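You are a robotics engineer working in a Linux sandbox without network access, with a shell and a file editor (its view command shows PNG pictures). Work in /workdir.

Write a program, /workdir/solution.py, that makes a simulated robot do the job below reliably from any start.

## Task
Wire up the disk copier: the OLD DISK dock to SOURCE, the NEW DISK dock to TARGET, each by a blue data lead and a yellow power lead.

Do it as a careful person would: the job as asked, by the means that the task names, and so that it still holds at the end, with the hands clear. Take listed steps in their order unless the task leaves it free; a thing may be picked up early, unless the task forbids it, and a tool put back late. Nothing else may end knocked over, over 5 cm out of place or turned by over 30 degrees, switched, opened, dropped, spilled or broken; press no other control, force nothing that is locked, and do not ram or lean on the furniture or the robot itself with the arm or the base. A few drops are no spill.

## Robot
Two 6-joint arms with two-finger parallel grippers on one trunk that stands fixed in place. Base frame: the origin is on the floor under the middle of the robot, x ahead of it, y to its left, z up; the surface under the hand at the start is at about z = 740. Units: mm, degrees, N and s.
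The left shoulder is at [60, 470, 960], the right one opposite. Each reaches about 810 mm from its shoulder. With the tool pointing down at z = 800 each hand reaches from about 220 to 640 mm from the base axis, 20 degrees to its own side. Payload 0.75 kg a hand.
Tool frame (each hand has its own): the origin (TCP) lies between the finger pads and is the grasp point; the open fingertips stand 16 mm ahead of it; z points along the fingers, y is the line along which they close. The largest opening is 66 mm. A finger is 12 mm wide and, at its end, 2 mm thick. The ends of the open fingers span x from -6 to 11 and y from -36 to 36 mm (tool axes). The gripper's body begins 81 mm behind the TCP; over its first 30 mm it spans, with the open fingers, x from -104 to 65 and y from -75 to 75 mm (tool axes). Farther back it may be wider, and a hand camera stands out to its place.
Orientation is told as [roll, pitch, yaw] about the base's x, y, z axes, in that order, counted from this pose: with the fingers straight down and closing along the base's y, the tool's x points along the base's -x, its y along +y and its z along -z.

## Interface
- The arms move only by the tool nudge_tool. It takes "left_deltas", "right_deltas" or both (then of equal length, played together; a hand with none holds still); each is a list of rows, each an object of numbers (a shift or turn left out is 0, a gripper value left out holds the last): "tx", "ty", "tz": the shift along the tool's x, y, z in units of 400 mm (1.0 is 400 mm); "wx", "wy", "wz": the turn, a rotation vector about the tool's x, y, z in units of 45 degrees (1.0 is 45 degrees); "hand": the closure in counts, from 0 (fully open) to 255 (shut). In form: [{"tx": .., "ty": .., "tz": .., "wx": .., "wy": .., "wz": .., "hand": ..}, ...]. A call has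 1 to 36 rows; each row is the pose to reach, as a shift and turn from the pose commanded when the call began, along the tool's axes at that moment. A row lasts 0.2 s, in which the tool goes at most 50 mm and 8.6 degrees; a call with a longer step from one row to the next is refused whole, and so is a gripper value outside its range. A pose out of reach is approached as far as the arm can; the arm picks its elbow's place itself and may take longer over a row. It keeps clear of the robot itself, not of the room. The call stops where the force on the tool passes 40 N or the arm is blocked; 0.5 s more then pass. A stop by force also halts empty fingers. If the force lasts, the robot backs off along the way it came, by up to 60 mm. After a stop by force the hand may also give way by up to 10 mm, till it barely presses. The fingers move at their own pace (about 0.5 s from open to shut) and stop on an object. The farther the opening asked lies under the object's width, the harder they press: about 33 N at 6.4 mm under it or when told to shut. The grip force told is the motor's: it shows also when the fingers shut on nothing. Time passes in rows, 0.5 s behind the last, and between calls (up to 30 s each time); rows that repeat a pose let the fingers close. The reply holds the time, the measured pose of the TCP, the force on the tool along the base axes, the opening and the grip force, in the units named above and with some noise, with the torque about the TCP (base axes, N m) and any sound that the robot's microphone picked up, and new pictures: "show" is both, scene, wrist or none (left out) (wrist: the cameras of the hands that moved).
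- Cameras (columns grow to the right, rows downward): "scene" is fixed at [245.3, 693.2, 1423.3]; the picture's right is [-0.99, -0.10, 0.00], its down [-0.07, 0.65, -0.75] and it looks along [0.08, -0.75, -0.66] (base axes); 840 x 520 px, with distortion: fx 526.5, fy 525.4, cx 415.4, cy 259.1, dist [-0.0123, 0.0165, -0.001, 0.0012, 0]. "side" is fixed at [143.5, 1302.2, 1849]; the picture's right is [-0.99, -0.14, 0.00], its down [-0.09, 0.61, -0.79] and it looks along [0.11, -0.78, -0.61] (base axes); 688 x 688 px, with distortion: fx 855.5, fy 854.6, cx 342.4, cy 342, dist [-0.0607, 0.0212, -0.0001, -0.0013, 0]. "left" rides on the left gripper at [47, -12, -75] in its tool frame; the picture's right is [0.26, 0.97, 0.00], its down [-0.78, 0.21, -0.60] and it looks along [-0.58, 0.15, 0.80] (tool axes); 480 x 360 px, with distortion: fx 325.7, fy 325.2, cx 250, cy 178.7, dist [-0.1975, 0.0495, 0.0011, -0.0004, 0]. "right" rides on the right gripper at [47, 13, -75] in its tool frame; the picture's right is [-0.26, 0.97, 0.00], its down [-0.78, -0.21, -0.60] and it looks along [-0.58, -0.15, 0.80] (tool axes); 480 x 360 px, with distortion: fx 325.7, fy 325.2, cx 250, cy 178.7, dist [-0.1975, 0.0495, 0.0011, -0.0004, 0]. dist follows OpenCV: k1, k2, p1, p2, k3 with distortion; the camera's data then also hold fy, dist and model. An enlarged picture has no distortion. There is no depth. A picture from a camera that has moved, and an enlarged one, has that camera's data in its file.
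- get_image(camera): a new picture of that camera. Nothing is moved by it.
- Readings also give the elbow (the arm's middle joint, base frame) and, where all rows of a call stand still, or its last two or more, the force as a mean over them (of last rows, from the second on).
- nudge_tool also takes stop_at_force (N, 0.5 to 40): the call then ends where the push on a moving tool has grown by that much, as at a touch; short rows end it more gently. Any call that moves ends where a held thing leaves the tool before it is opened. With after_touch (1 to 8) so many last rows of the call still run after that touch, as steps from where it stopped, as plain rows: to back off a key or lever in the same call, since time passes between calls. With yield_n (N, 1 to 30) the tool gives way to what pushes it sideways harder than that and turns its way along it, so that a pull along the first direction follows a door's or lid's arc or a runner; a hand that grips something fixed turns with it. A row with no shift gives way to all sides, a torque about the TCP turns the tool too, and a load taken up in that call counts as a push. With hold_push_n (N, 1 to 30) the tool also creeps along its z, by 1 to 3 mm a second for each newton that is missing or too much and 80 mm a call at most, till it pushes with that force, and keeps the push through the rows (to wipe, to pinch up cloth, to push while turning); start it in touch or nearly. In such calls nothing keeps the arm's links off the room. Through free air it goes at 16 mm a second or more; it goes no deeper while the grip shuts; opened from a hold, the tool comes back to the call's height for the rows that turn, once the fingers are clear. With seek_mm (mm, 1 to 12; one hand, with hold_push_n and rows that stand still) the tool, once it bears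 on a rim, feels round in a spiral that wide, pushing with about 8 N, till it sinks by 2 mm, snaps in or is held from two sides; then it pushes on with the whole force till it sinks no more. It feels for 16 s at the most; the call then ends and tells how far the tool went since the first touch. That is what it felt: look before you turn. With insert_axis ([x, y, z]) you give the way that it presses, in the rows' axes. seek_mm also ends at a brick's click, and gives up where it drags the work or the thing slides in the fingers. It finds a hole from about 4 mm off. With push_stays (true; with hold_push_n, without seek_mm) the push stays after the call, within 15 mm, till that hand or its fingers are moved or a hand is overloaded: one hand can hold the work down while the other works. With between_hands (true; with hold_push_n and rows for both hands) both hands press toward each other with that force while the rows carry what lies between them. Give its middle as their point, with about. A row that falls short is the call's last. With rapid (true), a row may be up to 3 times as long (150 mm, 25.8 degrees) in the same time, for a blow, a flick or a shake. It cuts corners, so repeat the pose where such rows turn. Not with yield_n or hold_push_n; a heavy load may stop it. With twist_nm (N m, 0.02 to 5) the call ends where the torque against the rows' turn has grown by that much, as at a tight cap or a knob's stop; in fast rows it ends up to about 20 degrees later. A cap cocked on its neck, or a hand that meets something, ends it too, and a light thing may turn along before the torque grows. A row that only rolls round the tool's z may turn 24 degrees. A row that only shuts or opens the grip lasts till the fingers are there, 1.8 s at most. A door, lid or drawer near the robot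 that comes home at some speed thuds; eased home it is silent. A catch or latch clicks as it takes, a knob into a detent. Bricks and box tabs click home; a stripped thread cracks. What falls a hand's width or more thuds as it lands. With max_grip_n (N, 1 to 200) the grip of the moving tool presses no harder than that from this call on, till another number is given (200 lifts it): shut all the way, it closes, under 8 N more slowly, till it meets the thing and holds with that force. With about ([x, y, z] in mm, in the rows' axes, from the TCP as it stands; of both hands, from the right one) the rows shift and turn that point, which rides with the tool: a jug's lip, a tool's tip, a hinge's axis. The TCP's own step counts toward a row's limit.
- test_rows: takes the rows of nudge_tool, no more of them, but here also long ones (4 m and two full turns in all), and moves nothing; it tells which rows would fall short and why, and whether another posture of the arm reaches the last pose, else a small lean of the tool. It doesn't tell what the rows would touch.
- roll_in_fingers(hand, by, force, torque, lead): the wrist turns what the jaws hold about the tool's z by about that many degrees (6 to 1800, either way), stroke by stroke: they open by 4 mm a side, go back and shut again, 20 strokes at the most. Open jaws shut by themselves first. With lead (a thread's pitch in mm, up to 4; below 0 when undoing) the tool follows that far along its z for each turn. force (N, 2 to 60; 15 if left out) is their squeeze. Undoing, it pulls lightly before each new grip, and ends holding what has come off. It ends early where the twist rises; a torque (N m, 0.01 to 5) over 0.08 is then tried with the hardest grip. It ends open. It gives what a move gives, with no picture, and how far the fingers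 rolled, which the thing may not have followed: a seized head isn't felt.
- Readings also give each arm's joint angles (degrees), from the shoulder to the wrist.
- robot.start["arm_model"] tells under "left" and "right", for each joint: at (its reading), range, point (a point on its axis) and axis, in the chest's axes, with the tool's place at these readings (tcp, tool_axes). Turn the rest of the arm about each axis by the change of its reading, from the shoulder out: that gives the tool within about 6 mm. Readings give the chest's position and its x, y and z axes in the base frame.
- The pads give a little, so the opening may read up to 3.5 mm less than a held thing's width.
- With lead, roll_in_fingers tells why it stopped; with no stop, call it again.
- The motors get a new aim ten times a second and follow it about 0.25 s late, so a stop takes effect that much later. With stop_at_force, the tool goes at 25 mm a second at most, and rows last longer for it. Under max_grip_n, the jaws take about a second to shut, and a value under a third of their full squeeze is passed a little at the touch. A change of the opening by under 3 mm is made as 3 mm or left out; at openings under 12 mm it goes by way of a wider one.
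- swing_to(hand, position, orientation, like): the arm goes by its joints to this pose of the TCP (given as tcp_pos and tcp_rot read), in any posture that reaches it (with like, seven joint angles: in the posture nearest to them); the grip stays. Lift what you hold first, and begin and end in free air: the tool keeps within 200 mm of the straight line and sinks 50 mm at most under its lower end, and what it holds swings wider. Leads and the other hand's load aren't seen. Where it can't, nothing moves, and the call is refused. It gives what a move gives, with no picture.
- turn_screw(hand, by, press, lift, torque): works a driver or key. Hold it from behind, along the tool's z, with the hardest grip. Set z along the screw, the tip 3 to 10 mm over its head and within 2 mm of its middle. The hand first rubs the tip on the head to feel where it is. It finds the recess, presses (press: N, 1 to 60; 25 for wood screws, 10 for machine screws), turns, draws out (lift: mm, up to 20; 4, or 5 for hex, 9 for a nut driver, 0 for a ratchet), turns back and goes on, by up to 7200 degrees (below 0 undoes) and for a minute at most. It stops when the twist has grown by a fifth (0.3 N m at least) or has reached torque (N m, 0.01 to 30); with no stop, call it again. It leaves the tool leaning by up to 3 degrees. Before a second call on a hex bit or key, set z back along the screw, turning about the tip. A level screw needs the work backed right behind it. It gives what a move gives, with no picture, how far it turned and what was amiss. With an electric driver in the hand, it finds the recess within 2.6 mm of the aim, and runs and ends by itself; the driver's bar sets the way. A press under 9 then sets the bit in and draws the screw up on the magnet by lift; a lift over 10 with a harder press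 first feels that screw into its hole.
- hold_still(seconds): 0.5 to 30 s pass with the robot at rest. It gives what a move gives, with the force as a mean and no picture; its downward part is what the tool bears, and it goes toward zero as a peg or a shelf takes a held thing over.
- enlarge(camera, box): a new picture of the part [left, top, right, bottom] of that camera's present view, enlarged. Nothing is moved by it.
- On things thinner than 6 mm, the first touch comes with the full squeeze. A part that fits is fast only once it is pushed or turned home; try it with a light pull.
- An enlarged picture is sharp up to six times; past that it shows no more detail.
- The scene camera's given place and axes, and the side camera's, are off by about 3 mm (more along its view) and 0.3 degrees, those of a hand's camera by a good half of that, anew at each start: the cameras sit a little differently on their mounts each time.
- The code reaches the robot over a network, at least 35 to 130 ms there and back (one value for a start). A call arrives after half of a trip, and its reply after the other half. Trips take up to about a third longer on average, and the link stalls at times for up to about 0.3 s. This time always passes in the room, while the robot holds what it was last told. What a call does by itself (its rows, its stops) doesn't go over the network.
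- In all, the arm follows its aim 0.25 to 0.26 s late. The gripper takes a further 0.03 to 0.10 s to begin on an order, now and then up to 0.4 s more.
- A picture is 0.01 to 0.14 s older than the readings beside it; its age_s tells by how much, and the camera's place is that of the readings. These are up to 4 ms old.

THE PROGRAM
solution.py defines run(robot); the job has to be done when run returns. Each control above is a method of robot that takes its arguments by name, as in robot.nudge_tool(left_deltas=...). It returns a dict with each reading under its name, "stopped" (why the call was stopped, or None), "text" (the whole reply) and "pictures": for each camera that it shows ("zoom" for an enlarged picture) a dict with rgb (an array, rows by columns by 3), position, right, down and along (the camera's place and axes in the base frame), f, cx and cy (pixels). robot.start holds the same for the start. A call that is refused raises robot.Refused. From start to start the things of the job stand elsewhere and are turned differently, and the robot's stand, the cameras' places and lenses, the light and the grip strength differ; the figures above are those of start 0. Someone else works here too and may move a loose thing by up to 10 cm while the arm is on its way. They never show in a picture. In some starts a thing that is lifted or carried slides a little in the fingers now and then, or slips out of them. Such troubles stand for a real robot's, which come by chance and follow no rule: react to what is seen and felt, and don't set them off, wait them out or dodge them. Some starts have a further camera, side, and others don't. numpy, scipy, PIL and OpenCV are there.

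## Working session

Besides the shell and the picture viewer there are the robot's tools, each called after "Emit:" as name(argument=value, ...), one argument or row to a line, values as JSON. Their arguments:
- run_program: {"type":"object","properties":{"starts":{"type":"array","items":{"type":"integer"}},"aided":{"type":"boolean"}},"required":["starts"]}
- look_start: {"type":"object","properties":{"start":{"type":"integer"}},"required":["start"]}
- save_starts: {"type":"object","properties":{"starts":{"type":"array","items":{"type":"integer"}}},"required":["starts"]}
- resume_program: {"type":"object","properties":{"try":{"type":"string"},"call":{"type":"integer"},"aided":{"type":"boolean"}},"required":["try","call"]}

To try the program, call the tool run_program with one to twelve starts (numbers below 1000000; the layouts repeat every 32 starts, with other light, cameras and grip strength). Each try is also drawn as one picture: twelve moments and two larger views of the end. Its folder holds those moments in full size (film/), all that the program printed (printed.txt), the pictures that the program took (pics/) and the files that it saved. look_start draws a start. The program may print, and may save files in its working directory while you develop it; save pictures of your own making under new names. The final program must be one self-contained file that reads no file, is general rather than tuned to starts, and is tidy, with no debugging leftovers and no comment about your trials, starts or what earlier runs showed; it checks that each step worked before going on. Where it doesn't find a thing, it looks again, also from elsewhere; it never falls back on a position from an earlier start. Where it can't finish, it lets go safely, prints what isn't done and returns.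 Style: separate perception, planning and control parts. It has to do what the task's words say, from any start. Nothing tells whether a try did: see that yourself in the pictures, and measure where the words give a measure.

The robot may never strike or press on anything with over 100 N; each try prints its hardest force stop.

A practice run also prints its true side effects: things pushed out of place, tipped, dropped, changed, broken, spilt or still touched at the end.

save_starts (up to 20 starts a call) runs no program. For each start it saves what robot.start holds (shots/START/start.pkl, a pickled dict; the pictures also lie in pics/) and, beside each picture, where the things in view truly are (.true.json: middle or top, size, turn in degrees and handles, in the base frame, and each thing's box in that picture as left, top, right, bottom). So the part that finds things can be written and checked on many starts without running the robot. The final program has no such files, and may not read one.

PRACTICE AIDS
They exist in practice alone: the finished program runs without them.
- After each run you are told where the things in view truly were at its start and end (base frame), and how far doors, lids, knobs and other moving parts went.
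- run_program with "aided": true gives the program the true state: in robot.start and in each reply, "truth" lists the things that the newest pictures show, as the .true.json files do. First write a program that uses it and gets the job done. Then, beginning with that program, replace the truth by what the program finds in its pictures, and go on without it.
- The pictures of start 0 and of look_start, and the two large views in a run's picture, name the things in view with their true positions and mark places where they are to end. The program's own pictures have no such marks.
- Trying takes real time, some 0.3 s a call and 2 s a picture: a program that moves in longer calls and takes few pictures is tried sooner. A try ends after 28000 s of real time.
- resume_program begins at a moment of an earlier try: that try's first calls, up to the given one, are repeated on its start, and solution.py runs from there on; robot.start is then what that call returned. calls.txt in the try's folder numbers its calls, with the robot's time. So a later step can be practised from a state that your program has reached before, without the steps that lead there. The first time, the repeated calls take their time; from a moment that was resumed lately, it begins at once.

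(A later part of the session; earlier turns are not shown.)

```bash
cd /workdir && cat src/d_world.py src/e_plugs.py
```

```text
# ======================================================================================
# Perception: where the hands and the boxes truly are
# ======================================================================================

class World:
    """A Kalman filter over the errors of both arms' readings and the boxes' places, fed by the printed faces.

    An arm's error is the sum of fixed offsets (of its joints, its tool and its stand) and of a local
    part that is forgotten as the arm moves on.
    """

    ARM_SPREAD = np.r_[[1.5 * DEG] * 6, [2.5] * 3, [1.0 * DEG] * 3, 1, 1, 2, [0.2 * DEG] * 3,
                       [0.3] * 3, [0.12 * DEG] * 3]
    BOX_SPREAD = np.array([80, 80, 3 * DEG])
    LOCAL_RANGE = 0.6
    MIDDLE = np.array([450.0, 0.0, 790.0])

    def __init__(self, kinematics):
        self.kinematics = kinematics
        size = len(self.ARM_SPREAD)
        self.part = {side: np.arange(size) + i * size for i, side in enumerate(kinematics)}
        self.part.update({name: np.arange(3) + 2 * size + 3 * i for i, name in enumerate(FACES)})
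        self.state = np.zeros(2 * size + 3 * len(FACES))
        self.covariance = np.diag(np.r_[self.ARM_SPREAD, self.ARM_SPREAD, np.tile(self.BOX_SPREAD, len(FACES))] ** 2)
        self.last_joints = {side: model.zero for side, model in kinematics.items()}
        self.found, self.doubted = set(), set(FACES)

    def _kept(self, side, joints):
        """How much of the local error found at the last picture still holds at these joint angles."""
        change = (joints - self.last_joints[side]) * [1.5, 1.5, 1.5, 0.4, 1, 0.4]
        return np.exp(-0.5 * np.sum(change ** 2) / self.LOCAL_RANGE ** 2)

    def _basis(self, side, joints):
        tool, jacobian = self.kinematics[side].forward(joints)
        return np.hstack([jacobian, np.kron(np.eye(2), tool.R), carried_twist(self.MIDDLE, tool.p),
                          np.eye(6) * self._kept(side, joints)])

    def error(self, side, joints):
        """The twist from the tool's read pose to its true one."""
        return self._basis(side, joints) @ self.state[self.part[side]]

    def tool(self, view):
        return view.read_tool.moved(self.error(view.side, view.joints))

    def camera(self, view):
        return self.tool(view) @ view.mount

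    def shot(self, view):
        return view, self.camera(view)

    def face(self, name):
        x, y, yaw = self.state[self.part[name]]
        return Pose(turn(EZ * yaw) @ FACE_AXES, [x, y, TABLE_Z])

    @property
    def front(self):
        """How far ahead the nearest face stands."""
        return min(self.face(name).p[0] for name in self.found)

    def socket(self, label, kind):
        """The mouth of a socket, with x pointing into it and z up."""
        name = face_with(label)
        return self.face(name) @ Pose(FACE_AXES.T, [FACES[name].sockets[label, kind], SOCKET_HEIGHT, 0])

    def seat(self, label, kind):
        """The pose of a plug that is home in a socket."""
        return self.socket(label, kind) @ PLUGS[kind].seat

    def forget_doubted(self):
        """Drops what is known of the boxes that weren't seen where they should be, so that they are sought anew."""
        for name in self.doubted:
            part = self.part[name]
            self.covariance[part, :] = self.covariance[:, part] = 0
            self.covariance[part, part] = self.BOX_SPREAD ** 2
            self.found.discard(name)

    def _advance(self, view):
        kept, local = self._kept(view.side, view.joints), self.part[view.side][-6:]
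        self.state[local] *= kept
        self.covariance[local, :] *= kept
        self.covariance[:, local] *= kept
        self.covariance[local, local] += (1.01 - kept ** 2) * self.ARM_SPREAD[-6:] ** 2
        self.last_joints[view.side] = view.joints

    def _predict(self, view, name):
        """A face's pose in the camera's axes, and how a change of the state would twist it."""
        camera, face = self.camera(view), self.face(name)
        slope = np.zeros((6, len(self.state)))
        slope[:, self.part[view.side]] = -carried_twist(self.tool(view).p, face.p) @ self._basis(view.side, view.joints)
        slope[[0, 1, 5], self.part[name]] = 1
        return camera.inverse() @ face, np.kron(np.eye(2), camera.R.T) @ slope

    def _absorb(self, view, name, fix):
        prior = self.state.copy()
        for _ in range(3):
            pose, slope = self._predict(view, name)
            across = self.covariance @ slope.T
            gain = across @ np.linalg.inv(fix.information @ slope @ across + np.eye(6))
            miss = pose.twist_to(fix.pose) + slope @ (self.state - prior)
            self.state = prior + gain @ (fix.information @ miss + fix.pull)
        covariance = self.covariance - gain @ fix.information @ across.T
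        self.covariance = (covariance + covariance.T) / 2

    def _search(self, view, name):
        loose = np.diag(np.r_[[30.0] * 3, [6 * DEG] * 3] ** 2)
        fixes = [track_face(view, FACES[name], guess, loose, (7, 4, 2))
                 for guess in search_face(view, self.camera(view), FACES[name])]
        return max(filter(None, fixes), key=lambda fix: fix.tiles, default=None)

    def discover(self, view, names):
        """Looks for the best matching of these faces (the two docks differ by their labels); returns its name."""
        self._advance(view)
        fixes = [(name, self._search(view, name)) for name in names]
        fixes = [(name, fix) for name, fix in fixes if fix is not None and fix.tiles >= 30]
        if not fixes:
            return None
        name, fix = max(fixes, key=lambda item: item[1].tiles)
        face = self.camera(view) @ fix.pose
        if abs(face.p[2] - TABLE_Z) > 45 or face.R[2, 1] < np.cos(14 * DEG):
            return None
        if name not in self.found:
            self.state[self.part[name][:2]] = face.p[:2]
            self.found.add(name)
            self.doubted.discard(name)
        self._absorb(view, name, fix)
        return name

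    def observe(self, view):
        """Corrects the estimate by every known face in the picture; returns the tiles found on each."""
        self._advance(view)
        tiles = {}
        for name in sorted(self.found, key=lambda name: np.linalg.norm(self.face(name).p - self.tool(view).p)):
            pose, slope = self._predict(view, name)
            covariance = 2 * slope @ self.covariance @ slope.T + np.diag([1e-2] * 3 + [1e-7] * 3)
            if pose.p @ pose.R[:, 2] > -0.3 * np.linalg.norm(pose.p):
                continue
            spread = np.sqrt(np.trace(covariance[:3, :3])) * view.K[0, 0] / np.linalg.norm(pose.p)
            reach = int(np.clip(1.5 * spread + 2, 3, 14))
            fix = track_face(view, FACES[name], pose, covariance, (reach, 3, 2) if reach > 5 else (reach, 2))
            if fix is not None:
                self._absorb(view, name, fix)
                tiles[name] = fix.tiles
        return tiles


# ======================================================================================
# Perception: plugs and fingertips
# ======================================================================================

LEAST_TINT = 0.2
GOOD_SHARE = 0.82


def tint(rgb, kind):
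    """How strongly pixels have the colour of this kind of lead: about 0 on the table, and 0.5 on the lead."""
    r, g, b = np.moveaxis(rgb.astype(np.float32), -1, 0)
    if kind == "data":
        return (b - r) / (b + r + 20)
    return (np.minimum(r, g) - b) / (np.minimum(r, g) + b + 25) - 0.1


def other_kind(kind):
    return next(other for other in PLUGS if other != kind)


def plug_outline(view, shape, pose, spacing):
    """Points of the plug on its silhouette, with their pixels and outward normals."""
    parts = [shape.body(), shape.boot(), shape.cord_stub()]
    pixels = [view.pixels(pose(part)) for part in parts]
    hulls = [cv2.convexHull(p.astype(np.float32), returnPoints=False).ravel() for p in pixels]
    found = []
    for k in (0, 1):
        others = [pixels[i][hulls[i]].astype(np.float32) for i in range(3) if i != k]
        corners, solid = pixels[k][hulls[k]], parts[k][hulls[k]]
        sides = np.roll(corners, -1, axis=0) - corners
        lengths = np.linalg.norm(sides, axis=1)
        ends = np.cumsum(lengths)
        for distance in np.arange(0, ends[-1], spacing):
            i = np.searchsorted(ends, distance, side="right")
            point = solid[i] + (solid[(i + 1) % len(solid)] - solid[i]) * (1 - (ends[i] - distance) / lengths[i])
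            pixel = view.pixels(pose(point))
            if all(cv2.pointPolygonTest(other, tuple(pixel), True) < -spacing / 3 for other in others):
                normal = np.array([sides[i, 1], -sides[i, 0]]) / lengths[i]
                found.append((point, pixel, normal * np.sign(normal @ (pixel - corners.mean(axis=0)))))
    return [np.array(column) for column in zip(*found)]


@dataclass
class EdgeMatches:
    """Silhouette points of a thing, the pixels of the edges found for them, and the edges' normals per mm."""
    points: np.ndarray
    pixels: np.ndarray
    normals: np.ndarray
    sought: int

    def errors(self, view, pose):
        return ((view.pixels(pose(self.points)) - self.pixels) * self.normals).sum(axis=1, keepdims=True)


def match_edges(view, kind, shape, pose, reach, hidden=None):
    """Finds where the plug's colour ends, within reach mm of the silhouette that the pose gives."""
    scale = view.K[0, 0] / np.linalg.norm(pose.p)
    points, pixels, normals = plug_outline(view, shape, pose, 0.8 * scale)
    usable = (pixels > 5).all(axis=1) & (pixels < [view.width - 6, view.height - 6]).all(axis=1)
    if hidden is not None:
        usable &= ~hidden(pose(points))
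    beside = view.sample(view.rgb, pixels[:, None] + np.array([[-0.7], [0], [0.7]]) * scale * normals[:, None], 0)
    usable &= tint(beside, other_kind(kind)).max(axis=1) < 1.5 * LEAST_TINT
    if usable.sum() < 12:
        return None
    points, pixels, normals = points[usable], pixels[usable], normals[usable]
    blur = int(np.clip(0.8 * scale, 4, 7))
    steps = np.arange(-int(2 * reach * scale) - blur - 2, int(2 * reach * scale) + blur + 3) / 2
    colours = view.sample(view.rgb.astype(np.float32), pixels[:, None] + steps[None, :, None] * normals[:, None], 0.0)
    inside = tint(colours, kind) > LEAST_TINT
    found = []
    for i in range(len(points)):
        edges = [k for k in np.nonzero(inside[i, :-1] & ~inside[i, 1:])[0]
                 if blur <= k < len(steps) - blur - 1 and inside[i, k - 2:k].all() and not inside[i, k + 1:k + 4].any()]
        if edges:
            k = min(edges, key=lambda k: abs(steps[k]))
            profile = colours[i, k - blur:k + blur + 2]
            profile = profile - profile.mean(axis=1, keepdims=True)
            contrast = profile[0] - profile[-1]
            share = np.clip((profile - profile[-1]) @ contrast / (contrast @ contrast + 1e-6), 0, 1)
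            edge = pixels[i] + normals[i] * (steps[k - blur] + share.sum() / 2 - 0.25)
            found.append((points[i], edge, normals[i] / scale))
    return EdgeMatches(*map(np.array, zip(*found)), len(points)) if len(found) >= 12 else None


def track_plug(shots, kind, prior, covariance, reaches, hidden=None):
    """Fits a plug's silhouette in shots (views with their cameras' poses); also tells the share of it that fits."""
    pose, prior_information, tolerance = prior, np.linalg.inv(covariance), 0.1 + 0.15 * len(shots)
    shots = [(view, camera.inverse()) for view, camera in shots]

    def errors(trial):
        return np.vstack([match.errors(view, to_camera @ trial) for match, (view, to_camera) in zip(matches, shots)])

    for reach in reaches:
        matches = [match_edges(view, kind, PLUGS[kind], to_camera @ pose, reach, hidden) for view, to_camera in shots]
        if None in matches:
            return prior, 0.0
        pose, _, _ = fit_pose(errors, pose, prior, prior_information, 1.5 * tolerance,
                              np.geomspace(max(reach, tolerance), max(reach / 4, tolerance), 4))
    return pose, (np.abs(errors(pose)) < 1.5 * tolerance).sum() / sum(match.sought for match in matches)


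def spread(frame, shifts, degrees):
    """The covariance of a twist that has these spreads along and about the axes of a frame."""
    axes = np.kron(np.eye(2), frame.R)
    return axes @ np.diag(np.r_[shifts, np.radians(degrees)] ** 2) @ axes.T


def best_fit(shots, kind, guesses, shifts, degrees, reaches, hidden=None, enough=GOOD_SHARE):
    """Tries guesses of a plug's pose until one fits well; gives the best fit and its share."""
    best = None, -1.0
    for guess in guesses:
        pose, share = track_plug(shots, kind, guess, spread(guess, shifts, degrees), reaches, hidden)
        if share > best[1] + 0.02:
            best = pose, share
        if share > enough:
            break
    return best


def locate_loose_plug(shot, plug):
    """A loose plug's true pose from one near picture; None unless it lies about as expected."""
    pose, share = best_fit([shot], plug.kind, [plug.pose], [5, 5, 2], [2.5, 2.5, 8], (7, 4, 2, 1.2, 0.7))
    return pose if share > GOOD_SHARE and np.linalg.norm(turn_vector(plug.pose.R.T @ pose.R)[:2]) < 8 * DEG else None


def search_loose_plug(shots, plug, eye):
    """A loose plug's true pose from two near pictures, however it is rolled, tilted or hung up; None if it is gone."""
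    sight = (eye - plug.pose.p) / (eye - plug.pose.p)[2]
    rolls = (0, 30, -30) if plug.kind == "power" else (0, 30, -30, 60, -60, 90)
    guesses = [plug.pose.shifted(sight * lift) @ Pose(turn(EY * pitch * DEG) @ turn(EX * roll * DEG))
               for lift, pitch in ((2, 0), (8, 20), (8, -15), (16, 0), (16, 40), (30, 15)) for roll in rolls]
    pose, share = best_fit(shots, plug.kind, guesses, [8, 8, 8], [10, 10, 10], (8, 6, 4, 2.5, 1.5, 1))
    return pose if share > 0.5 and pose.p[2] > TABLE_Z else None


def locate_held_plug(view, kind, hold):
    """A held plug's pose in the tool's axes; it may have slid or swivelled between the pads."""
    def behind_near_finger(points):
        x, y, _ = (view.mount(points) - hold.p * EY).T
        return (y * np.sign(view.mount.p[1]) > PLUGS[kind].width / 2 - 2) & (x < 14)

    guesses = [hold @ Pose(turn(EY * pitch * DEG), EX * slide)
               for pitch in (0, 12, -12, 25, -25) for slide in (0, -6, 6)]
    pose, share = best_fit([(view, view.mount)], kind, guesses, [2, 0.5, 1.5], [0.8, 4, 0.6], (4, 2, 1, 0.6),
                           behind_near_finger, enough=0.72)
    return pose if share > 0.55 else None


def is_overlaid(view, kind, hold):
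    """Whether a cord of the other colour lies on a held plug."""
    outline = cv2.convexHull(np.int32(view.pixels((view.mount.inverse() @ hold)(PLUGS[kind].body()))))
    inside = cv2.fillConvexPoly(np.zeros(view.grey.shape, np.uint8), outline, 1) > 0
    return (tint(view.rgb[inside], other_kind(kind)) > 1.5 * LEAST_TINT).mean() > 0.08


def gap_to_seat(shot, kind, seat):
    """How far a plug stands out from its seat in a socket; None if it isn't there."""
    guesses = [seat @ Pose(p=-EX * out) for out in (0, 4, 8)]
    pose, share = best_fit([shot], kind, guesses, [4, 0.7, 0.3], [3, 1.5, 3], (3, 1.5, 0.8))
    return -(seat.inverse() @ pose).p[0] if share > 0.45 else None


def first_is_on_top(shot, kind, point, ways):
    """At a crossing of two cords of one colour: whether the shading runs on more evenly along the first."""
    view, to_camera = shot[0], shot[1].inverse()
    scale = view.K[0, 0] / np.linalg.norm(to_camera(point))
    cord = np.uint8(cv2.GaussianBlur(tint(view.rgb, kind), (0, 0), 0.3 * scale) > LEAST_TINT)
    inset = np.minimum(cv2.distanceTransform(cord, cv2.DIST_L2, 5) / scale, PLUGS[kind].cord_radius)
    grey = cv2.GaussianBlur(view.grey, (0, 0), 0.25 * scale)
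    along = np.arange(-18, 18.1, 0.5)
    arcs = np.array([offset + slope * along + bend * along ** 2 for offset, slope, bend in
                     itertools.product(np.linspace(-4, 4, 17), np.linspace(-0.3, 0.3, 13), np.linspace(-0.02, 0.02, 9))])

    def pixels(way, across):
        return view.pixels(to_camera(point + along[:, None] * way + across[..., None] * np.cross(EZ, way)))

    roughness = []
    for way in ways:
        spine = arcs[np.argmax(view.sample(inset, pixels(way, arcs), 0.0).sum(axis=1))]
        strip = view.sample(grey, pixels(way, spine + np.array([[-0.8], [0], [0.8]])), 0.0)[:, np.abs(along) < 9]
        roughness.append(np.abs(np.diff(strip)).sum())
    return roughness[0] < roughness[1]


def match_fingers(view, pose, reach):
    """Finds where the dark fingers end, within reach pixels of the outline that the tool's pose gives."""
    mirror, steps, found, sought = -np.sign(view.mount.p[1]), np.arange(-reach - 3, reach + 3.1, 0.5), [], 0
    grey = cv2.GaussianBlur(view.grey, (0, 0), 0.7)
    for first, last in np.multiply(FINGER_EDGES, [1, mirror, 1]):
        points = np.linspace(first, last, int(np.linalg.norm(last - first)))[1:-1]
        pixels = view.pixels(pose(points))
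        normal = mirror * unit(np.diff(view.pixels(pose([first, last])), axis=0)[0])[::-1] * [-1, 1]
        for point, pixel, shades in zip(points, pixels, view.sample(grey, pixels[:, None] + steps[:, None] * normal)):
            sought += 1
            rises = np.where(shades[:-12] < 80, shades[12:] - shades[:-12], 0)
            k = np.argmax(np.log(shades[12:] + 20) - np.log(shades[:-12] + 20))
            if rises[k] > 35:
                share = np.clip((shades[k + 12] - shades[k:k + 13]) / rises[k], 0, 1)
                found.append((point, pixel + normal * (steps[k] + share.sum() / 2 - 0.25), normal))
    return EdgeMatches(*map(np.array, zip(*found)), sought) if len(found) >= 30 else None


def locate_camera(view):
    """The camera's true pose in the tool's axes, from where the open fingertips show; None if they don't stand out."""
    pose = prior = view.mount.inverse()
    information = np.linalg.inv(spread(Pose(), [2, 2, 3], [0.05] * 3))
    for reach in (14, 8, 3):
        matches = match_fingers(view, pose, reach)
        if matches is None:
            return None
        pose, _, _ = fit_pose(lambda trial: matches.errors(view, trial), pose, prior, information, 1.5,
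                              np.geomspace(reach, 1, 5))
    return pose.inverse() if (np.abs(matches.errors(view, pose)) < 1).sum() > 0.7 * matches.sought else None
```

```bash
cd /workdir && cat src/f_table.py
```

```text
# ======================================================================================
# Perception: the leads on the table
# ======================================================================================

def room_in_view(view, points):
    """How far points (in the camera's axes) show from the picture's edge and from the open fingers, in radians."""
    pixels, rays = view.pixels(points), points[..., :2] / np.maximum(points[..., 2:], 1e-3)
    room = np.minimum(pixels, [view.width - 1, view.height - 1] - pixels).min(axis=-1) / view.K[0, 0]
    for sign in (-1, 1):
        corners = view.mount.inverse()(finger_corners(FULL_OPENING, sign))
        hull = cv2.convexHull((corners[:, :2] / corners[:, 2:]).astype(np.float32))[:, 0]
        normals = np.array([unit(side[::-1] * [1, -1]) for side in np.roll(hull, -1, axis=0) - hull])
        room = np.minimum(room, (rays @ normals.T - (hull * normals).sum(axis=1)).max(axis=-1) - 0.025)
    return room * (np.abs(rays).max(axis=-1) < 1.2)


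class TableMap:
    """The table seen from one point and drawn from above, one pixel a mm: rows run along x, columns along y."""

    CORNER = np.array([140.0, -520.0])
    SHAPE = (430, 1040)
    LEVEL = TABLE_Z + 4

    def __init__(self, shots):
        self.eye = np.mean([camera.p for _, camera in shots], axis=0)
        grid = np.dstack([*np.indices(self.SHAPE), np.zeros(self.SHAPE)]) + [*self.CORNER, self.LEVEL]
        colours, weights = 0, 0
        for view, camera in shots:
            points = camera.inverse()(grid)
            weight = np.clip(room_in_view(view, points), 0, 0.3) ** 4
            colours = colours + view.sample(view.rgb.astype(np.float32), view.pixels(points), 0.0) * weight[..., None]
            weights = weights + weight
        self.seen = weights > 1e-10
        self.rgb = (colours / np.maximum(weights, 1e-10)[..., None]).astype(np.float32)

    def cell(self, points):
        """Where points in space show in the map."""
        points = np.asarray(points, float)
        share = (self.eye[2] - self.LEVEL) / (self.eye[2] - points[..., 2:])
        return self.eye[:2] + (points[..., :2] - self.eye[:2]) * share - self.CORNER

    def place(self, cells, height):
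        """The points at a height that show in these cells."""
        height = np.broadcast_to(height, np.shape(cells)[:-1])[..., None]
        share = (self.eye[2] - height) / (self.eye[2] - self.LEVEL)
        return np.concatenate([self.eye[:2] + (cells + self.CORNER - self.eye[:2]) * share, height], axis=-1)

    def tinted(self, kind):
        """How much more each cell has the colour of this kind of lead than the ground round it."""
        tints = np.maximum(tint(self.rgb, kind), -0.08) * self.seen
        return cv2.morphologyEx(tints.astype(np.float32), cv2.MORPH_TOPHAT, np.ones((35, 35), np.uint8))


def value_at(image, cells):
    return ndimage.map_coordinates(image, np.moveaxis(cells, -1, 0), order=1)


@dataclass(eq=False)
class Plug:
    """A plug, the label of the socket that it is in, and the other end of its lead."""
    kind: str
    pose: Pose
    score: float = 1.3
    socket: str = None
    partner: "Plug" = None

    @property
    def heading(self):
        return np.arctan2(self.pose.R[1, 0], self.pose.R[0, 0])

    @property
    def tail(self):
        return self.pose(PLUGS[self.kind].tail)

    @property
    def roll(self):
        """How far it is rolled about its length from lying flat, either way up."""
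        return wrapped(2 * np.arctan2(self.pose.R[2, 1], self.pose.R[2, 2])) / 2

    @property
    def on_edge(self):
        return self.kind == "data" and bool(abs(self.roll) > 60 * DEG)


def plug_template(shape, heading):
    """Weighs a plug's body and boot against the ground round them."""
    x, y = np.indices((65, 65)) - 32.0
    along, across = x * np.cos(heading) + y * np.sin(heading), np.abs(y * np.cos(heading) - x * np.sin(heading))
    end, side = shape.length / 2, shape.width / 2
    zones = [(1.0, 0, end - 0.5, 0, side - 0.5), (0.3, -end - 6, 5, 0, 2), (-0.3, end + 6, 3, 0, side),
             (-0.5, 0, end - 2, side + 6.5, 2.5), (-0.2, -end - 7, 3, 8.5, 2)]
    template = 0
    for weight, middle, half_length, offset, half_width in zones:
        zone = np.clip(half_length + 0.5 - np.abs(along - middle), 0, 1)
        zone = zone * np.clip(half_width + 0.5 - np.abs(across - offset), 0, 1)
        template = template + weight * zone / zone.sum()
    return template.astype(np.float32)


def find_loose_plugs(table, kind, colour, front):
    """The places that look like a plug lying before the boxes, best first."""
    shape, headings = PLUGS[kind], np.arange(0, 360, 5) * DEG
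    best, way = np.zeros(table.SHAPE, np.float32), np.zeros(table.SHAPE)
    for heading in headings:
        score = cv2.filter2D(colour, -1, plug_template(shape, heading), borderType=cv2.BORDER_CONSTANT)
        way[score > best] = heading
        best = np.maximum(best, score)
    best[int(front - 5 - table.CORNER[0]):] = 0
    cells, plugs = np.dstack(np.indices(table.SHAPE)), []
    while len(plugs) < 6 and best.max() > 0.95:
        cell = np.unravel_index(np.argmax(best), best.shape)
        pose = Pose(turn(EZ * way[cell]), table.place(np.array(cell), TABLE_Z + shape.height / 2))
        plugs.append(Plug(kind, pose, float(best[cell])))
        offsets = np.abs((cells - cell) @ pose.R[:2, :2] + [4, 0])
        best[(offsets[..., 0] < shape.length) & (offsets[..., 1] < shape.width * 0.8)] = 0
    return plugs


def follow_cord(table, support, start, ends):
    """The smoothest ways along the colour from one plug's tail to the others': their costs and their cells."""
    step, bends = 4.0, np.radians([-26, -16, -9, -4, 0, 4, 9, 16, 26])
    tails = table.cell([plug.tail for plug in ends])
    cells, headings, costs = table.cell([start.tail]), np.array([start.heading + np.pi]), np.zeros(1)
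    trail, arrivals = [(cells, None)], {}
    for count in range(1, int(1.3 * CORD_LENGTH / step)):
        headings = (headings[:, None] + bends).ravel()
        cells = np.repeat(cells, len(bends), axis=0) + step * np.c_[np.cos(headings), np.sin(headings)]
        costs = (costs[:, None] + (bends / (11 * DEG)) ** 2).ravel() + 5 * (1 - value_at(support, cells))
        order = np.argsort(costs)
        states = np.floor(np.c_[cells / 1.5, wrapped(headings) / (7 * DEG)][order]) @ [1e6, 1e2, 1]
        kept = order[np.sort(np.unique(states, return_index=True)[1])[:1500]]
        cells, headings, costs = cells[kept], headings[kept], costs[kept]
        trail.append((cells, kept // len(bends)))
        for plug, tail in zip(ends, tails):
            length = CORD_LENGTH + 18 * (bool(start.socket) + bool(plug.socket))
            mismatch = (max(0.0, abs(count * step - length) - 20) / 8) ** 2
            total = (costs + mismatch + ((cells - tail) ** 2).sum(axis=1) / 3 ** 2
                     + (wrapped(headings - plug.heading) / (14 * DEG)) ** 2)
            if total.min() < arrivals.get(plug, (np.inf,))[0]:
                arrivals[plug] = total.min(), count, np.argmin(total)
    ways = {}
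    for plug, (cost, count, index) in arrivals.items():
        way = []
        for cells, parents in trail[count::-1]:
            way.append(cells[index])
            index = None if parents is None else parents[index]
        ways[plug] = cost, np.array(way[::-1])
    return ways


@dataclass
class Crossing:
    """Two leads, each named by one of its plugs, the point where they cross, and each one's way there."""
    plugs: tuple
    point: np.ndarray
    ways: list


class Layout:
    """All the plugs in a map of the table, paired by their cords, and the points that a finger might meet."""

    UNPAIRED_COST = 200.0

    def __init__(self, table, world, earlier=None):
        self.table, self.plugs, self.cords, self.doubt = table, [], {}, {}
        self.buried = []
        self.tints = {kind: table.tinted(kind) for kind in PLUGS}
        for kind, own in self.tints.items():
            covered = np.clip((sum(self.tints.values()) - own - 0.06) / 0.16, 0, 1)
            solid = np.minimum(np.clip((own - 0.12) / 0.22, 0, 1) + 0.55 * covered, 1)
            faint = cv2.GaussianBlur(np.clip((own - 0.04) / 0.16, 0, 1) + 0.7 * covered, (0, 0), 1.2)
            plugs = self._seated_plugs(world, kind, solid) + find_loose_plugs(table, kind, solid, world.front)
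            self._pair(kind, plugs, np.maximum(np.minimum(faint / 0.85, 1), 0.5 * ~table.seen), earlier)
        self.strays = self._strays(sum(self.tints.values()) > 0.25)

    def _seated_plugs(self, world, kind, colour):
        poses = {label: world.seat(label, kind) for link in LINKS for label in link}
        spine = np.linspace(-10, 6, 9)[:, None] * EX
        colour = ndimage.maximum_filter(colour, 7)
        return [Plug(kind, pose, socket=label) for label, pose in poses.items()
                if value_at(colour, self.table.cell(pose(spine))).mean() > 0.8]

    def _pair(self, kind, plugs, support, earlier):
        """Picks the two leads that explain the plugs best, and notes by how much they beat the next choice."""
        ways = {}
        for i, start in enumerate(plugs[:-1]):
            for end, way in follow_cord(self.table, support, start, plugs[i + 1:]).items():
                ways[start, end] = way
        choices = []
        for pairs in itertools.chain(*(itertools.combinations(ways, count) for count in range(3))):
            ends = [plug for pair in pairs for plug in pair]
            if len(set(ends)) == len(ends):
                cost = sum(ways[pair][0] + self._surprise(pair, earlier) for pair in pairs)
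                cost += sum(self.UNPAIRED_COST * (plug.score - 0.8) for plug in plugs if plug not in ends)
                choices.append((cost, pairs))
        choices.sort(key=lambda choice: choice[0])
        self.doubt[kind] = len(choices) > 1 and choices[1][0] - choices[0][0] < 12
        self.choices = getattr(self, "choices", {}); self.choices[kind] = [round(c[0]) for c in choices[:3]], [(round(ways[p][0]), 4 * len(ways[p][1]) - 4) for p in choices[0][1]]
        for start, end in choices[0][1]:
            start.partner, end.partner = end, start
            self.cords[start] = self._raised(ways[start, end][1], start, end)
        self.plugs += [plug for plug in plugs if plug.partner or plug.socket or plug.score > 1.1]

    @staticmethod
    def _surprise(pair, earlier):
        """A cost for joining two plugs that lie where they lay before, when they were ends of different leads."""
        if earlier is None:
            return 0.0
        before = [next((old for old in earlier.plugs if old.kind == plug.kind
                        and np.linalg.norm(old.pose.p - plug.pose.p) < 15), None) for plug in pair]
        known = [old for old in before if old is not None and old.partner is not None]
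        return 0.0 if len(known) == 2 and known[0].partner is known[1] else 6.0 * len(known)

    def _raised(self, cells, start, end):
        """A cord's points in space: it hangs down from a plug that is in a socket."""
        run, lift = np.linspace(0, CORD_LENGTH, len(cells)), np.zeros(len(cells))
        stretched = start.socket and end.socket and np.linalg.norm(start.tail - end.tail) > 200
        lowest = SOCKET_HEIGHT / 2 - 2 if stretched else 0.0
        for plug, distance in ((start, run), (end, run[::-1])):
            if plug.socket:
                share = np.cos(np.minimum(distance / 170, 1) * np.pi / 2) ** 2
                lift = np.maximum(lift, lowest + (SOCKET_HEIGHT - 2 - lowest) * share)
        return self.table.place(cells, TABLE_Z + 2 + lift)

    def cord_from(self, plug):
        """The points of a plug's cord, beginning at its tail."""
        return self.cords[plug] if plug in self.cords else self.cords[plug.partner][::-1]

    def leads(self, kind):
        """The leads of a kind, from left to right, each as its left and its right plug."""
        pairs = [sorted((plug, plug.partner), key=lambda end: -end.pose.p[1]) for plug in self.cords if plug.kind == kind]
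        return sorted(pairs, key=lambda pair: -sum(end.pose.p[1] for end in pair))

    def wired(self):
        """The links and kinds whose two sockets are joined by one lead."""
        return {(link, kind) for link in LINKS for kind in PLUGS for lead in self.leads(kind)
                if {plug.socket for plug in lead} == set(link)}

    def crossings(self):
        """Where two leads cross that are both still unplugged."""
        lines = {plug: np.vstack([np.linspace(plug.pose(EX * 12), plug.tail, 10), cord,
                                  np.linspace(plug.partner.tail, plug.partner.pose(EX * 12), 10)])
                 for plug, cord in self.cords.items() if not plug.socket and not plug.partner.socket}
        for plugs in itertools.combinations(lines, 2):
            first, second = (lines[plug] for plug in plugs)
            gaps = np.linalg.norm(first[:, None, :2] - second[:, :2], axis=2)
            i, j = np.unravel_index(np.argmin(gaps), gaps.shape)
            if gaps[i, j] < 3.5:
                yield Crossing(plugs, (first[i] + second[j]) / 2,
                               [unit(line[:k + 5][-1] - line[max(k - 4, 0)]) for line, k in ((first, i), (second, j))])

    def first_shows_whole(self, crossing):
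        """At a crossing of two colours: whether the first lead is the one that has no gap there."""
        least = []
        for plug, way in zip(crossing.plugs, crossing.ways):
            along, across = np.arange(-9, 10)[:, None, None] * way, np.arange(-3, 4)[:, None] * np.cross(EZ, way)
            least.append(value_at(self.tints[plug.kind], self.table.cell(crossing.point + along + across)).max(axis=1).min())
        return least[0] > least[1]

    def _strays(self, coloured):
        """Coloured points that belong to no known plug or cord."""
        known = np.zeros(self.table.SHAPE, np.uint8)
        lines = [(cord, 13) for cord in self.cords.values()]
        lines += [(plug.pose([PLUGS[plug.kind].tail, EX * 12]), 29) for plug in self.plugs]
        for points, width in lines:
            cv2.polylines(known, [np.int32(self.table.cell(points)[:, ::-1])], False, 1, width)
        cells = 2.0 * np.argwhere((coloured & (known == 0))[::2, ::2])
        return self.table.place(cells, TABLE_Z + 2)

    def obstacles(self, target, own_cord=True):
        """Balls round all else that lies about: x, y, z, radius, and how firmly each stands in the way."""
        parts = [(self.strays, 2.0, 0.35)]
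        for plug, cord in self.cords.items():
            if target in (plug, plug.partner):
                cord = cord[np.linalg.norm(cord - target.tail, axis=1) > 25] if own_cord else cord[:0]
            cells, lift = self.table.cell(cord), cord[:, 2] - TABLE_Z - 2
            near_socket = (lift / SOCKET_HEIGHT) ** 6
            parts += [(self.table.place(cells, TABLE_Z + 2 + lift * share), 2.5, 0.35) for share in (0.7, 1.25)]
            parts.append((cord, 2.5, 0.35 + 1.5 * near_socket))
        for plug in self.plugs:
            if plug is not target:
                shape, firmness = PLUGS[plug.kind], 3.0 if plug.socket else 1.0
                body = [(x, y * (shape.width / 2 - 5), 0) for x in np.linspace(-10, 10, 5) for y in (-1, 1)]
                parts += [(plug.pose(body), 5.5, firmness), (plug.pose(np.outer([-22, -17, 17, 21], EX)), 4.0, firmness)]
        return np.vstack([np.transpose(np.broadcast_arrays(*points.T, *rest)) for points, *rest in parts])
```

```bash
cd /workdir && cat src/g_planning.py
```

```text
# ======================================================================================
# Planning
# ======================================================================================

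SIDES = {"left": 1, "right": -1}
ENTRY_DISTANCE = 100.0
DRAG_HEIGHT = 14.0


def other_side(side):
    return next(other for other in SIDES if other != side)


def backed(tool, distance):
    """A tool's pose drawn back along its fingers."""
    return tool.shifted(-tool.R[:, 2] * distance)


def hold_pose(kind, lean, shift, flipped=False):
    """A plug's pose in the axes of a tool whose fingertips nearly reach its underside, shift mm ahead of its middle."""
    tool = tool_pose([0, 0, 0], lean, np.pi * flipped)
    tips = tool([(-6, 0, 16), (8, 0, 16)])
    tool.p = EX * (shift - tips[:, 0].mean()) - EZ * (PLUGS[kind].height / 2 - 1.2 + tips[:, 2].min())
    return tool.inverse()


def grip_frame(plug):
    """The frame by which the fingers take a loose plug: rolled with it as far as the table leaves them room."""
    shape, roll = PLUGS[plug.kind], plug.roll
    if plug.kind == "power" or plug.on_edge:
        roll = wrapped(4 * roll) / 4
    height, reach = max(plug.pose.p[2] - TABLE_Z, shape.height / 2), shape.width / 2 + 8
    follow = np.clip(abs(roll) - 5 * DEG, 0, np.arcsin(min((height - 3) / reach, 0.55)))
    raised = max(0.0, reach * np.sin(follow) + shape.height / 2 - height)
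    along = plug.pose.R[:, 0]
    across = unit(np.cross(EZ, along))
    level = Pose(np.c_[along, across, np.cross(along, across)], plug.pose.p)
    return level @ Pose(turn(EX * follow * np.sign(roll))) @ Pose(p=EZ * raised)


def pinched(hold):
    """A plug's pose in the tool's axes once the pads have centred and squared it."""
    along, across = unit(hold.R[:, 0] * [1, 0, 1]), EY * np.sign(hold.R[1, 1])
    return Pose(np.c_[along, across, np.cross(along, across)], hold.p * [1, 0, 1])


def flat_frame(point, way, kind):
    """The frame of a plug that would lie flat at a point, heading this way."""
    return Pose(turn(EZ * np.arctan2(way[1], way[0])), [*point[:2], TABLE_Z + PLUGS[kind].height / 2])


def clutter_cost(tool, opening, obstacles):
    """How badly the fingers would meet other things on their way in and as they shut: 0 if clear, 3 if they catch one."""
    x, y, z = tool.inverse()(obstacles[:, :3]).T
    radius, firmness = obstacles[:, 3:].T
    height = np.clip(16 - z, 0, 75)
    tips = np.maximum.reduce([z - 15, np.abs(x - 1) - 7, np.abs(y) - opening / 2 - 2])
    wedges = np.maximum.reduce([z - 13, np.abs(x - 1) - 7 - 0.3 * height,
                                np.abs(y) - opening / 2 - 2 - np.minimum(0.47 * height, 27)])
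    costs = [weight * np.clip(1 - (gap - radius) / 3.5, 0, 2.5)
             for gap, weight in ((tips, np.maximum(firmness, 1.8)), (wedges, firmness))]
    return float(np.max(costs, initial=0.0))


def link_of(label):
    return next(link for link in LINKS if label in link)


def mate(label):
    """The label of the socket that is to be joined to this one."""
    return next(other for other in link_of(label) if other != label)


def strain(label, tail, other_tail):
    """How ill a lead lies with the end meant for a socket here: looped over itself, or dragged and twisted."""
    to_its_side = (tail[1] - other_tail[1]) * (1 if label == link_of(label)[0] else -1)
    return np.clip((100 - to_its_side) / 50, 0, 2) + np.clip((np.hypot(*(tail - other_tail)[:2]) - 255) / 40, 0, 2.5)


def hanging_cord(first, last):
    """Seen from above, a cord between two sockets: the farther apart they are, the sooner it bends inward."""
    wide = np.clip((np.linalg.norm(last - first) - 140) / 100, 0, 1)
    straight, inward, depth = EX * (125 - 83 * wide), (last - first) * 0.165 * wide, EX * 136
    points = np.array([first, first - straight, first - depth + inward, last - depth - inward, last - straight, last])
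    t = np.linspace(0, 1, 50)[:, None, None]
    while points.shape[-2] > 1:
        points = points[..., :-1, :] * (1 - t) + points[..., 1:, :] * t
    return points[:, 0]


@dataclass
class Grasp:
    """A way to take a plug, by its body or by its cord: the tool's pose, the plug's pose in its axes, and the opening."""
    cost: float
    tool: Pose
    hold: Pose
    opening: float
    by_cord: bool = False


@dataclass
class Step:
    """A plug, the socket it is meant for, the hand and grasp for it, and maybe a spot on the table that it goes to first."""
    cost: float
    plug: Plug
    label: str
    side: str
    grasp: Grasp
    spot: Pose = None


class Planner:
    """Chooses the next step from what lies on the table and from what has been tried."""

    SOCKET_LEANS = np.radians([26, 31, 21, 16, 36])
    MOVING_LEANS = np.radians([20, 5, 35, -10, -25])
    EASY = 0.9

    def __init__(self, world):
        self.world = world
        self.failed_grasps = []
        self.moves = Counter()
        self.hand = hand_points(24.0)

    def note_move(self, step):
        if step.spot is not None:
            self.moves.update([(step.label, step.plug.kind)] + [step.plug.kind] * step.plug.on_edge)

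    def note_failure(self, step):
        self.failed_grasps.append(step.grasp.tool)

    def reach_cost(self, side, *tools):
        """How awkward these poses are for an arm, and the ways between them; infinite beyond its reach."""
        model, cost = self.world.kinematics[side], 0.0
        joints = model.zero
        between = [a.moved(a.twist_to(b) * share) for a, b in zip(tools, tools[1:]) for share in (1 / 3, 2 / 3, 1)]
        for tool in [tools[0], *between]:
            joints = model.inverse(tool, joints)
            elbow, roll, wrist = joints[2:5] / DEG
            if (np.linalg.norm(model.forward(joints)[0].p - tool.p) > 1 or elbow < 24 or wrist < 7 or abs(roll) > 120
                    or (joints != model.within_range(joints, 6 * DEG)).any()):
                return np.inf
            cost = max(cost, (45 - elbow) / 40, (20 - wrist) / 40)
        return cost

    def reachable(self, side, tool):
        """The pose, shifted toward the arm's own side as far as its reach needs."""
        poses = (tool.shifted(EY * SIDES[side] * shift) for shift in range(0, 200, 15))
        return next((pose for pose in poses if self.reach_cost(side, pose) < 0.3), tool)

    def clearance(self, tool):
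        """How far the hand stays from the boxes and the disks, and its body from the table."""
        gaps = [tool(self.hand[self.hand[:, 2] < -60])[:, 2].min() - TABLE_Z - 8]
        for name, blocks in BLOCKS.items():
            u, v, out = (self.world.face(name).inverse() @ tool)(self.hand).T
            gaps += [np.maximum.reduce([out + near, -out - far, np.abs(u) - half, v - height]).min()
                     for near, far, half, height in blocks]
        return min(gaps)

    def socket_cost(self, side, label, kind, hold):
        """How well a plug held in this way can be pushed home by this arm."""
        tool = self.world.seat(label, kind) @ hold.inverse()
        clearance = self.clearance(tool)
        if clearance < 1.5:
            return np.inf
        room_to_swivel = self.clearance(self.world.seat(label, kind) @ Pose(turn(EY * 4 * DEG)) @ hold.inverse())
        return self.reach_cost(side, tool) + max(0.0, (5 - clearance) / 10) + 0.2 * (room_to_swivel < 2)

    def socket_hold(self, side, label, kind):
        """The best hold for an arm on a plug that is in a socket."""
        holds = [hold_pose(kind, lean, 0) for lean in self.SOCKET_LEANS]
        return min(holds, key=lambda hold: self.socket_cost(side, label, kind, hold))

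    def other_viewpoint(self, side, tool):
        """A pose from which the hand's camera sees what lies before the fingers from the side."""
        poses = [backed(tool, distance) @ Pose(turn(EZ * roll * DEG)) for distance in (25, 60) for roll in (85, -85, 50, -50)]
        return next((pose for pose in poses if self.clearance(pose) > 15 and self.reach_cost(side, tool, pose) < np.inf),
                    backed(tool, 60))

    def _rated(self, candidates, width, rooms, obstacles, by_cord=False):
        """Grasps for those candidates (a cost, a tool's pose and a hold) that keep off the boxes, the least hindered first."""
        grasps = []
        for cost, tool, hold in candidates:
            near = obstacles[np.linalg.norm(obstacles[:, :3] - tool.p, axis=1) < 110]
            hindrance, opening = min((clutter_cost(tool, width + room, near) + (rooms[0] - room) / 30, width + room)
                                     for room in rooms)
            if all(self.clearance(backed(tool, distance)) > 4 for distance in (0, 50, ENTRY_DISTANCE)):
                grasps.append(Grasp(cost + hindrance + self._failure_cost(tool), tool, hold, opening, by_cord))
        return sorted(grasps, key=lambda grasp: grasp.cost)

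    def _grasps(self, plug, layout, leans, shifts, flips):
        """The ways to take a plug by its body where it lies."""
        frame, candidates = grip_frame(plug), []
        for flipped, (rank, lean), shift in itertools.product(flips, enumerate(leans), shifts):
            hold = hold_pose(plug.kind, lean, shift, flipped)
            candidates.append((0.06 * rank + 0.04 * abs(shift - shifts[0]) + 0.2 * flipped, frame @ hold.inverse(), hold))
        return self._rated(candidates, PLUGS[plug.kind].width, (18, 12, 7), layout.obstacles(plug))

    def _pinches(self, plug, layout):
        """The ways to take a plug by its cord, with the fingertips on the table."""
        cord, candidates = layout.cord_from(plug), []
        middle = cord[0] + unit(cord[0] - cord[3]) * np.linalg.norm(PLUGS[plug.kind].tail)
        for index, lean, flipped in itertools.product((4, 8, 12, 17, 23, 30, 38), (0, 15), (False, True)):
            frame = flat_frame(cord[index], cord[index - 2] - cord[index + 2], plug.kind).shifted(-2.5 * EZ)
            tool = frame @ hold_pose(plug.kind, lean * DEG, 0, flipped).inverse()
            hold = tool.inverse() @ flat_frame(middle, middle - cord[index], plug.kind)
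            candidates.append((index / 50 + lean / 100 + 0.1 * flipped, tool, hold))
        return self._rated(candidates, 2 * PLUGS[plug.kind].cord_radius, (20, 13), layout.obstacles(plug, False), True)

    def _failure_cost(self, tool):
        """A grasp that is like one which has failed costs more."""
        twists = [tool.twist_to(other) for other in self.failed_grasps]
        return sum(0.8 * np.exp(-np.sum((twist[:3] / 6) ** 2) - np.sum((twist[3:] / 0.25) ** 2)) for twist in twists)

    def _seated_tail(self, label, kind):
        return self.world.seat(label, kind)(PLUGS[kind].tail)

    def _direct_step(self, plug, label, layout):
        """The best way to take a plug straight to a socket, or None."""
        if plug.on_edge:
            return None
        best = None
        for grasp in self._grasps(plug, layout, self.SOCKET_LEANS, (2.5, 0, -3, -6), [False]):
            if best is not None and grasp.cost >= best.cost:
                break
            goal = self.world.socket(label, plug.kind).shifted(-EX * 60) @ grasp.hold.inverse()
            for side in SIDES:
                cost = grasp.cost + self.socket_cost(side, label, plug.kind, grasp.hold)
                if cost < np.inf:
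                    cost += self.reach_cost(side, grasp.tool, backed(grasp.tool, ENTRY_DISTANCE), goal)
                if cost < (np.inf if best is None else best.cost):
                    best = Step(cost, plug, label, side, grasp)
        return best

    def _strains(self, plug, label, tail):
        """How ill a lead would lie with this plug's tail here: at once, and after its other end is plugged in."""
        later = 0.0 if plug.partner.socket else strain(mate(label), self._seated_tail(mate(label), plug.kind), tail)
        return strain(label, tail, plug.partner.tail) + later

    def _ranked(self, spots, plug, label, layout):
        """Those spots on the table from which a plug can go straight to a socket, with their costs, best first."""
        shape, socket, rated = PLUGS[plug.kind], self.world.socket(label, plug.kind), []
        obstacles, hold = layout.obstacles(plug, own_cord=False), hold_pose(plug.kind, self.SOCKET_LEANS[0], 2.5)
        for spot in spots:
            tail, heading = spot(shape.tail), Plug(plug.kind, spot).heading
            crowding = np.linalg.norm(obstacles[:, None, :2] - spot(np.outer([-20, 0, 20], EX))[:, :2], axis=2)
            cost = (np.clip((30 - crowding.min(initial=np.inf)) / 12, 0, 3) + self._strains(plug, label, tail)
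                    + abs(spot.p[1] - socket.p[1]) / 1500 + abs(heading) / 9 + abs(wrapped(heading - plug.heading)) / 20
                    + max(0.0, spot.p[0] - self.world.front + 80) / 40)
            taut = plug.partner.socket and np.linalg.norm(tail - plug.partner.tail) > 0.85 * CORD_LENGTH
            if abs(spot.p[1] - self.world.face("copier").p[1]) < 330 and spot.p[0] > self.world.front - 230 and not taut:
                rated.append((cost, spot))
        sides = [side for side in SIDES if self.socket_cost(side, label, plug.kind, hold) < np.inf]
        return (item for item in sorted(rated, key=lambda item: item[0])
                if any(self.reach_cost(side, item[1] @ hold.inverse()) < 0.2 for side in sides))

    def _spots(self, plug, label, layout):
        """The best places to lay a plug down on its way to a socket, with their costs."""
        middle = self.world.socket(label, plug.kind).p[1]
        spots = [flat_frame([self.world.front - back, middle + y], [np.cos(heading), np.sin(heading)], plug.kind)
                 for back in (80, 105, 130, 155) for y in range(-240, 241, 20) for heading in np.radians([0, -35, 35, -70, 70])]
        return list(itertools.islice(self._ranked(spots, plug, label, layout), 40))

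    def _first_reached(self, spots, plug, side, tool, hold):
        """The best of the spots that a hand can carry a plug to; one held on edge is let go half tipped over."""
        tipping = (-1) ** self.moves[plug.kind]
        tips = [Pose(turn(EX * sign * 45 * DEG), EZ * 10) for sign in (tipping, -tipping)] if plug.on_edge else [Pose()]
        for tip, (cost, spot) in itertools.product(tips, spots):
            goal = spot @ tip @ hold.inverse()
            if self.clearance(goal) > 5 and self.reach_cost(side, tool, goal) < 0.45:
                return cost, spot @ tip
        return None, None

    def spot_for(self, step, layout, tool, hold):
        """Where a hand should put the plug of a step that it can't finish, or None."""
        return self._first_reached(self._spots(step.plug, step.label, layout), step.plug, step.side, tool, hold)[1]

    def _moving_step(self, plug, label, layout):
        """The best way to lay a plug down where it is handier, or None."""
        grasps = self._grasps(plug, layout, self.MOVING_LEANS, (0, 5, -5, 10, -10, -14), [False, True])
        spots, best = self._spots(plug, label, layout), None
        for grasp, side in itertools.product(grasps[:40] if spots else [], SIDES):
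            cost = grasp.cost + 0.7 + 0.5 * self.moves[label, plug.kind]
            if best is not None and cost + spots[0][0] > best.cost - 0.2:
                break
            if self.reach_cost(side, grasp.tool, backed(grasp.tool, ENTRY_DISTANCE)) < 0.45:
                spot_cost, spot = self._first_reached(spots, plug, side, grasp.tool, grasp.hold)
                if spot is not None and (best is None or cost + spot_cost < best.cost):
                    best = Step(cost + spot_cost, plug, label, side, grasp, spot)
        return best

    def _dragging_step(self, plug, label, layout, limit):
        """The best way, if it costs less than the limit, to draw a plug into the clear by its cord; else None."""
        obstacles, best = layout.obstacles(plug, own_cord=False), None
        for grasp in self._pinches(plug, layout):
            cost = grasp.cost + 1.0 + 0.5 * self.moves[label, plug.kind]
            if cost > limit:
                break
            sides = [side for side in SIDES if self.reach_cost(side, grasp.tool, backed(grasp.tool, ENTRY_DISTANCE)) < 0.45]
            spots = [grasp.tool @ grasp.hold @ Pose(turn(EZ * angle * DEG)) @ Pose(p=-EX * length)
                     for angle in (0, 20, -20, 40, -40, 60, -60) for length in (45, 70, 95, 120) if sides]
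            for spot_cost, spot in self._ranked(spots, plug, label, layout):
                if cost + spot_cost > limit:
                    break
                first, last = (tool.shifted(DRAG_HEIGHT * EZ) for tool in (grasp.tool, spot @ grasp.hold.inverse()))
                way = [first.moved(first.twist_to(last) * share) for share in np.linspace(0, 1, 9)]
                total = cost + spot_cost + 0.4 * max(clutter_cost(tool, 4, obstacles) for tool in way)
                side = next((side for side in sides if total < limit and self.reach_cost(side, first, last) < 0.45), None)
                if side is not None and self.clearance(last) > 10:
                    best, limit = Step(total, plug, label, side, grasp, spot), total
        return best

    def step_for(self, plug, label, layout):
        """The best step toward getting this plug into this socket, or None."""
        direct = self._direct_step(plug, label, layout)
        handy = direct is not None and direct.cost < self.EASY
        if direct is not None and not plug.partner.socket:
            direct.cost += strain(label, self._seated_tail(label, plug.kind), plug.partner.tail)
        moving = None if handy and direct.cost < self.EASY else self._moving_step(plug, label, layout)
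        if handy and moving is not None:
            tails = plug.tail, moving.spot(PLUGS[plug.kind].tail)
            if self._strains(plug, label, tails[1]) > self._strains(plug, label, tails[0]) - 0.15:
                return direct
        best = min(filter(None, (direct, moving)), key=lambda step: step.cost, default=None)
        if best is not None and best.grasp.cost < self.EASY:
            return best
        return self._dragging_step(plug, label, layout, np.inf if best is None else best.cost) or best

    def _lead_for(self, layout, link, kind):
        """The lead that is begun in these sockets, or else the free one that lies on their side."""
        leads, outward = layout.leads(kind), 1 if link == LINKS[0] else -1
        seated = [plug for plug in layout.plugs if plug.kind == kind and plug.socket in link]
        if seated:
            return next((lead for lead in leads if seated[0] in lead and
                         all(plug.socket in (*link, None) for plug in lead) and len(seated) == 1), None)
        free = [lead for lead in leads[::outward] if not any(plug.socket for plug in lead)]
        if free and (len(leads) == 2 or outward * (free[0][0].pose.p + free[0][1].pose.p
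                                                   - 2 * self.world.face("copier").p)[1] > 160):
            return free[0]
        return None

    def _opening_cost(self, layout, lead, link):
        """What speaks against beginning this lead now: others that lie on it, and plugs that its cord would cover."""
        cord = hanging_cord(*(self._seated_tail(label, lead[0].kind) for label in link))
        distances = [np.linalg.norm((cord[:, None] - plug.pose(np.outer([-20, 0, 15], EX)))[..., :2], axis=2).min()
                     for plug in layout.plugs if not plug.socket and plug not in lead]
        covering = 1.5 * np.clip((30 - np.array(distances)) / 20, 0, 1).sum()
        return 1.5 + covering + 2.5 * sum(plug in lead for plug in layout.buried)

    def next_step(self, layout, near_link):
        """The best step of all, or None. A lead that is begun comes first, and then those of the nearer link."""
        wishes = []
        for link, kind in itertools.product(LINKS, PLUGS):
            lead = self._lead_for(layout, link, kind) or []
            loose = [plug for plug in lead if not plug.socket]
            if len(loose) == 1:
                wishes.append((0.0, loose[0], mate(loose[0].partner.socket)))
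            elif loose:
                cost = self._opening_cost(layout, lead, link) + 0.8 * (link != near_link)
                wishes += [(cost, plug, label) for plug, label in zip(lead, link)]
        best = None
        for cost, plug, label in sorted(wishes, key=lambda wish: wish[0]):
            step = self.step_for(plug, label, layout) if best is None or cost < best.cost else None
            if step is not None and (best is None or step.cost + cost < best.cost):
                best = replace(step, cost=step.cost + cost)
        return best

    def undoing_step(self, layout):
        """A step that pulls out a plug whose lead can't join the right two sockets from there, or None."""
        seated = {(plug.socket, plug.kind): plug for plug in layout.plugs if plug.socket and plug.partner}
        for (label, kind), plug in sorted(seated.items(), key=lambda item: "DISK" in item[0][0]):
            wrong = plug.partner.socket not in (None, mate(label))
            if (wrong or seated.get((mate(label), kind), plug.partner) is not plug.partner) and not layout.doubt[kind]:
                side = self.side_for(label, kind)
                hold = self.socket_hold(side, label, kind)
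                grasp = Grasp(0.0, plug.pose @ hold.inverse(), hold, PLUGS[kind].width + 14)
                step = Step(0.0, plug, mate(plug.partner.socket) if wrong else label, side, grasp)
                step.spot = self.spot_for(step, layout, grasp.tool, hold)
                if step.spot is not None:
                    return step
        return None

    def side_for(self, label, kind):
        """The arm that reaches a socket best."""
        return "left" if self.world.socket(label, kind).p[1] > 0 else "right"
```

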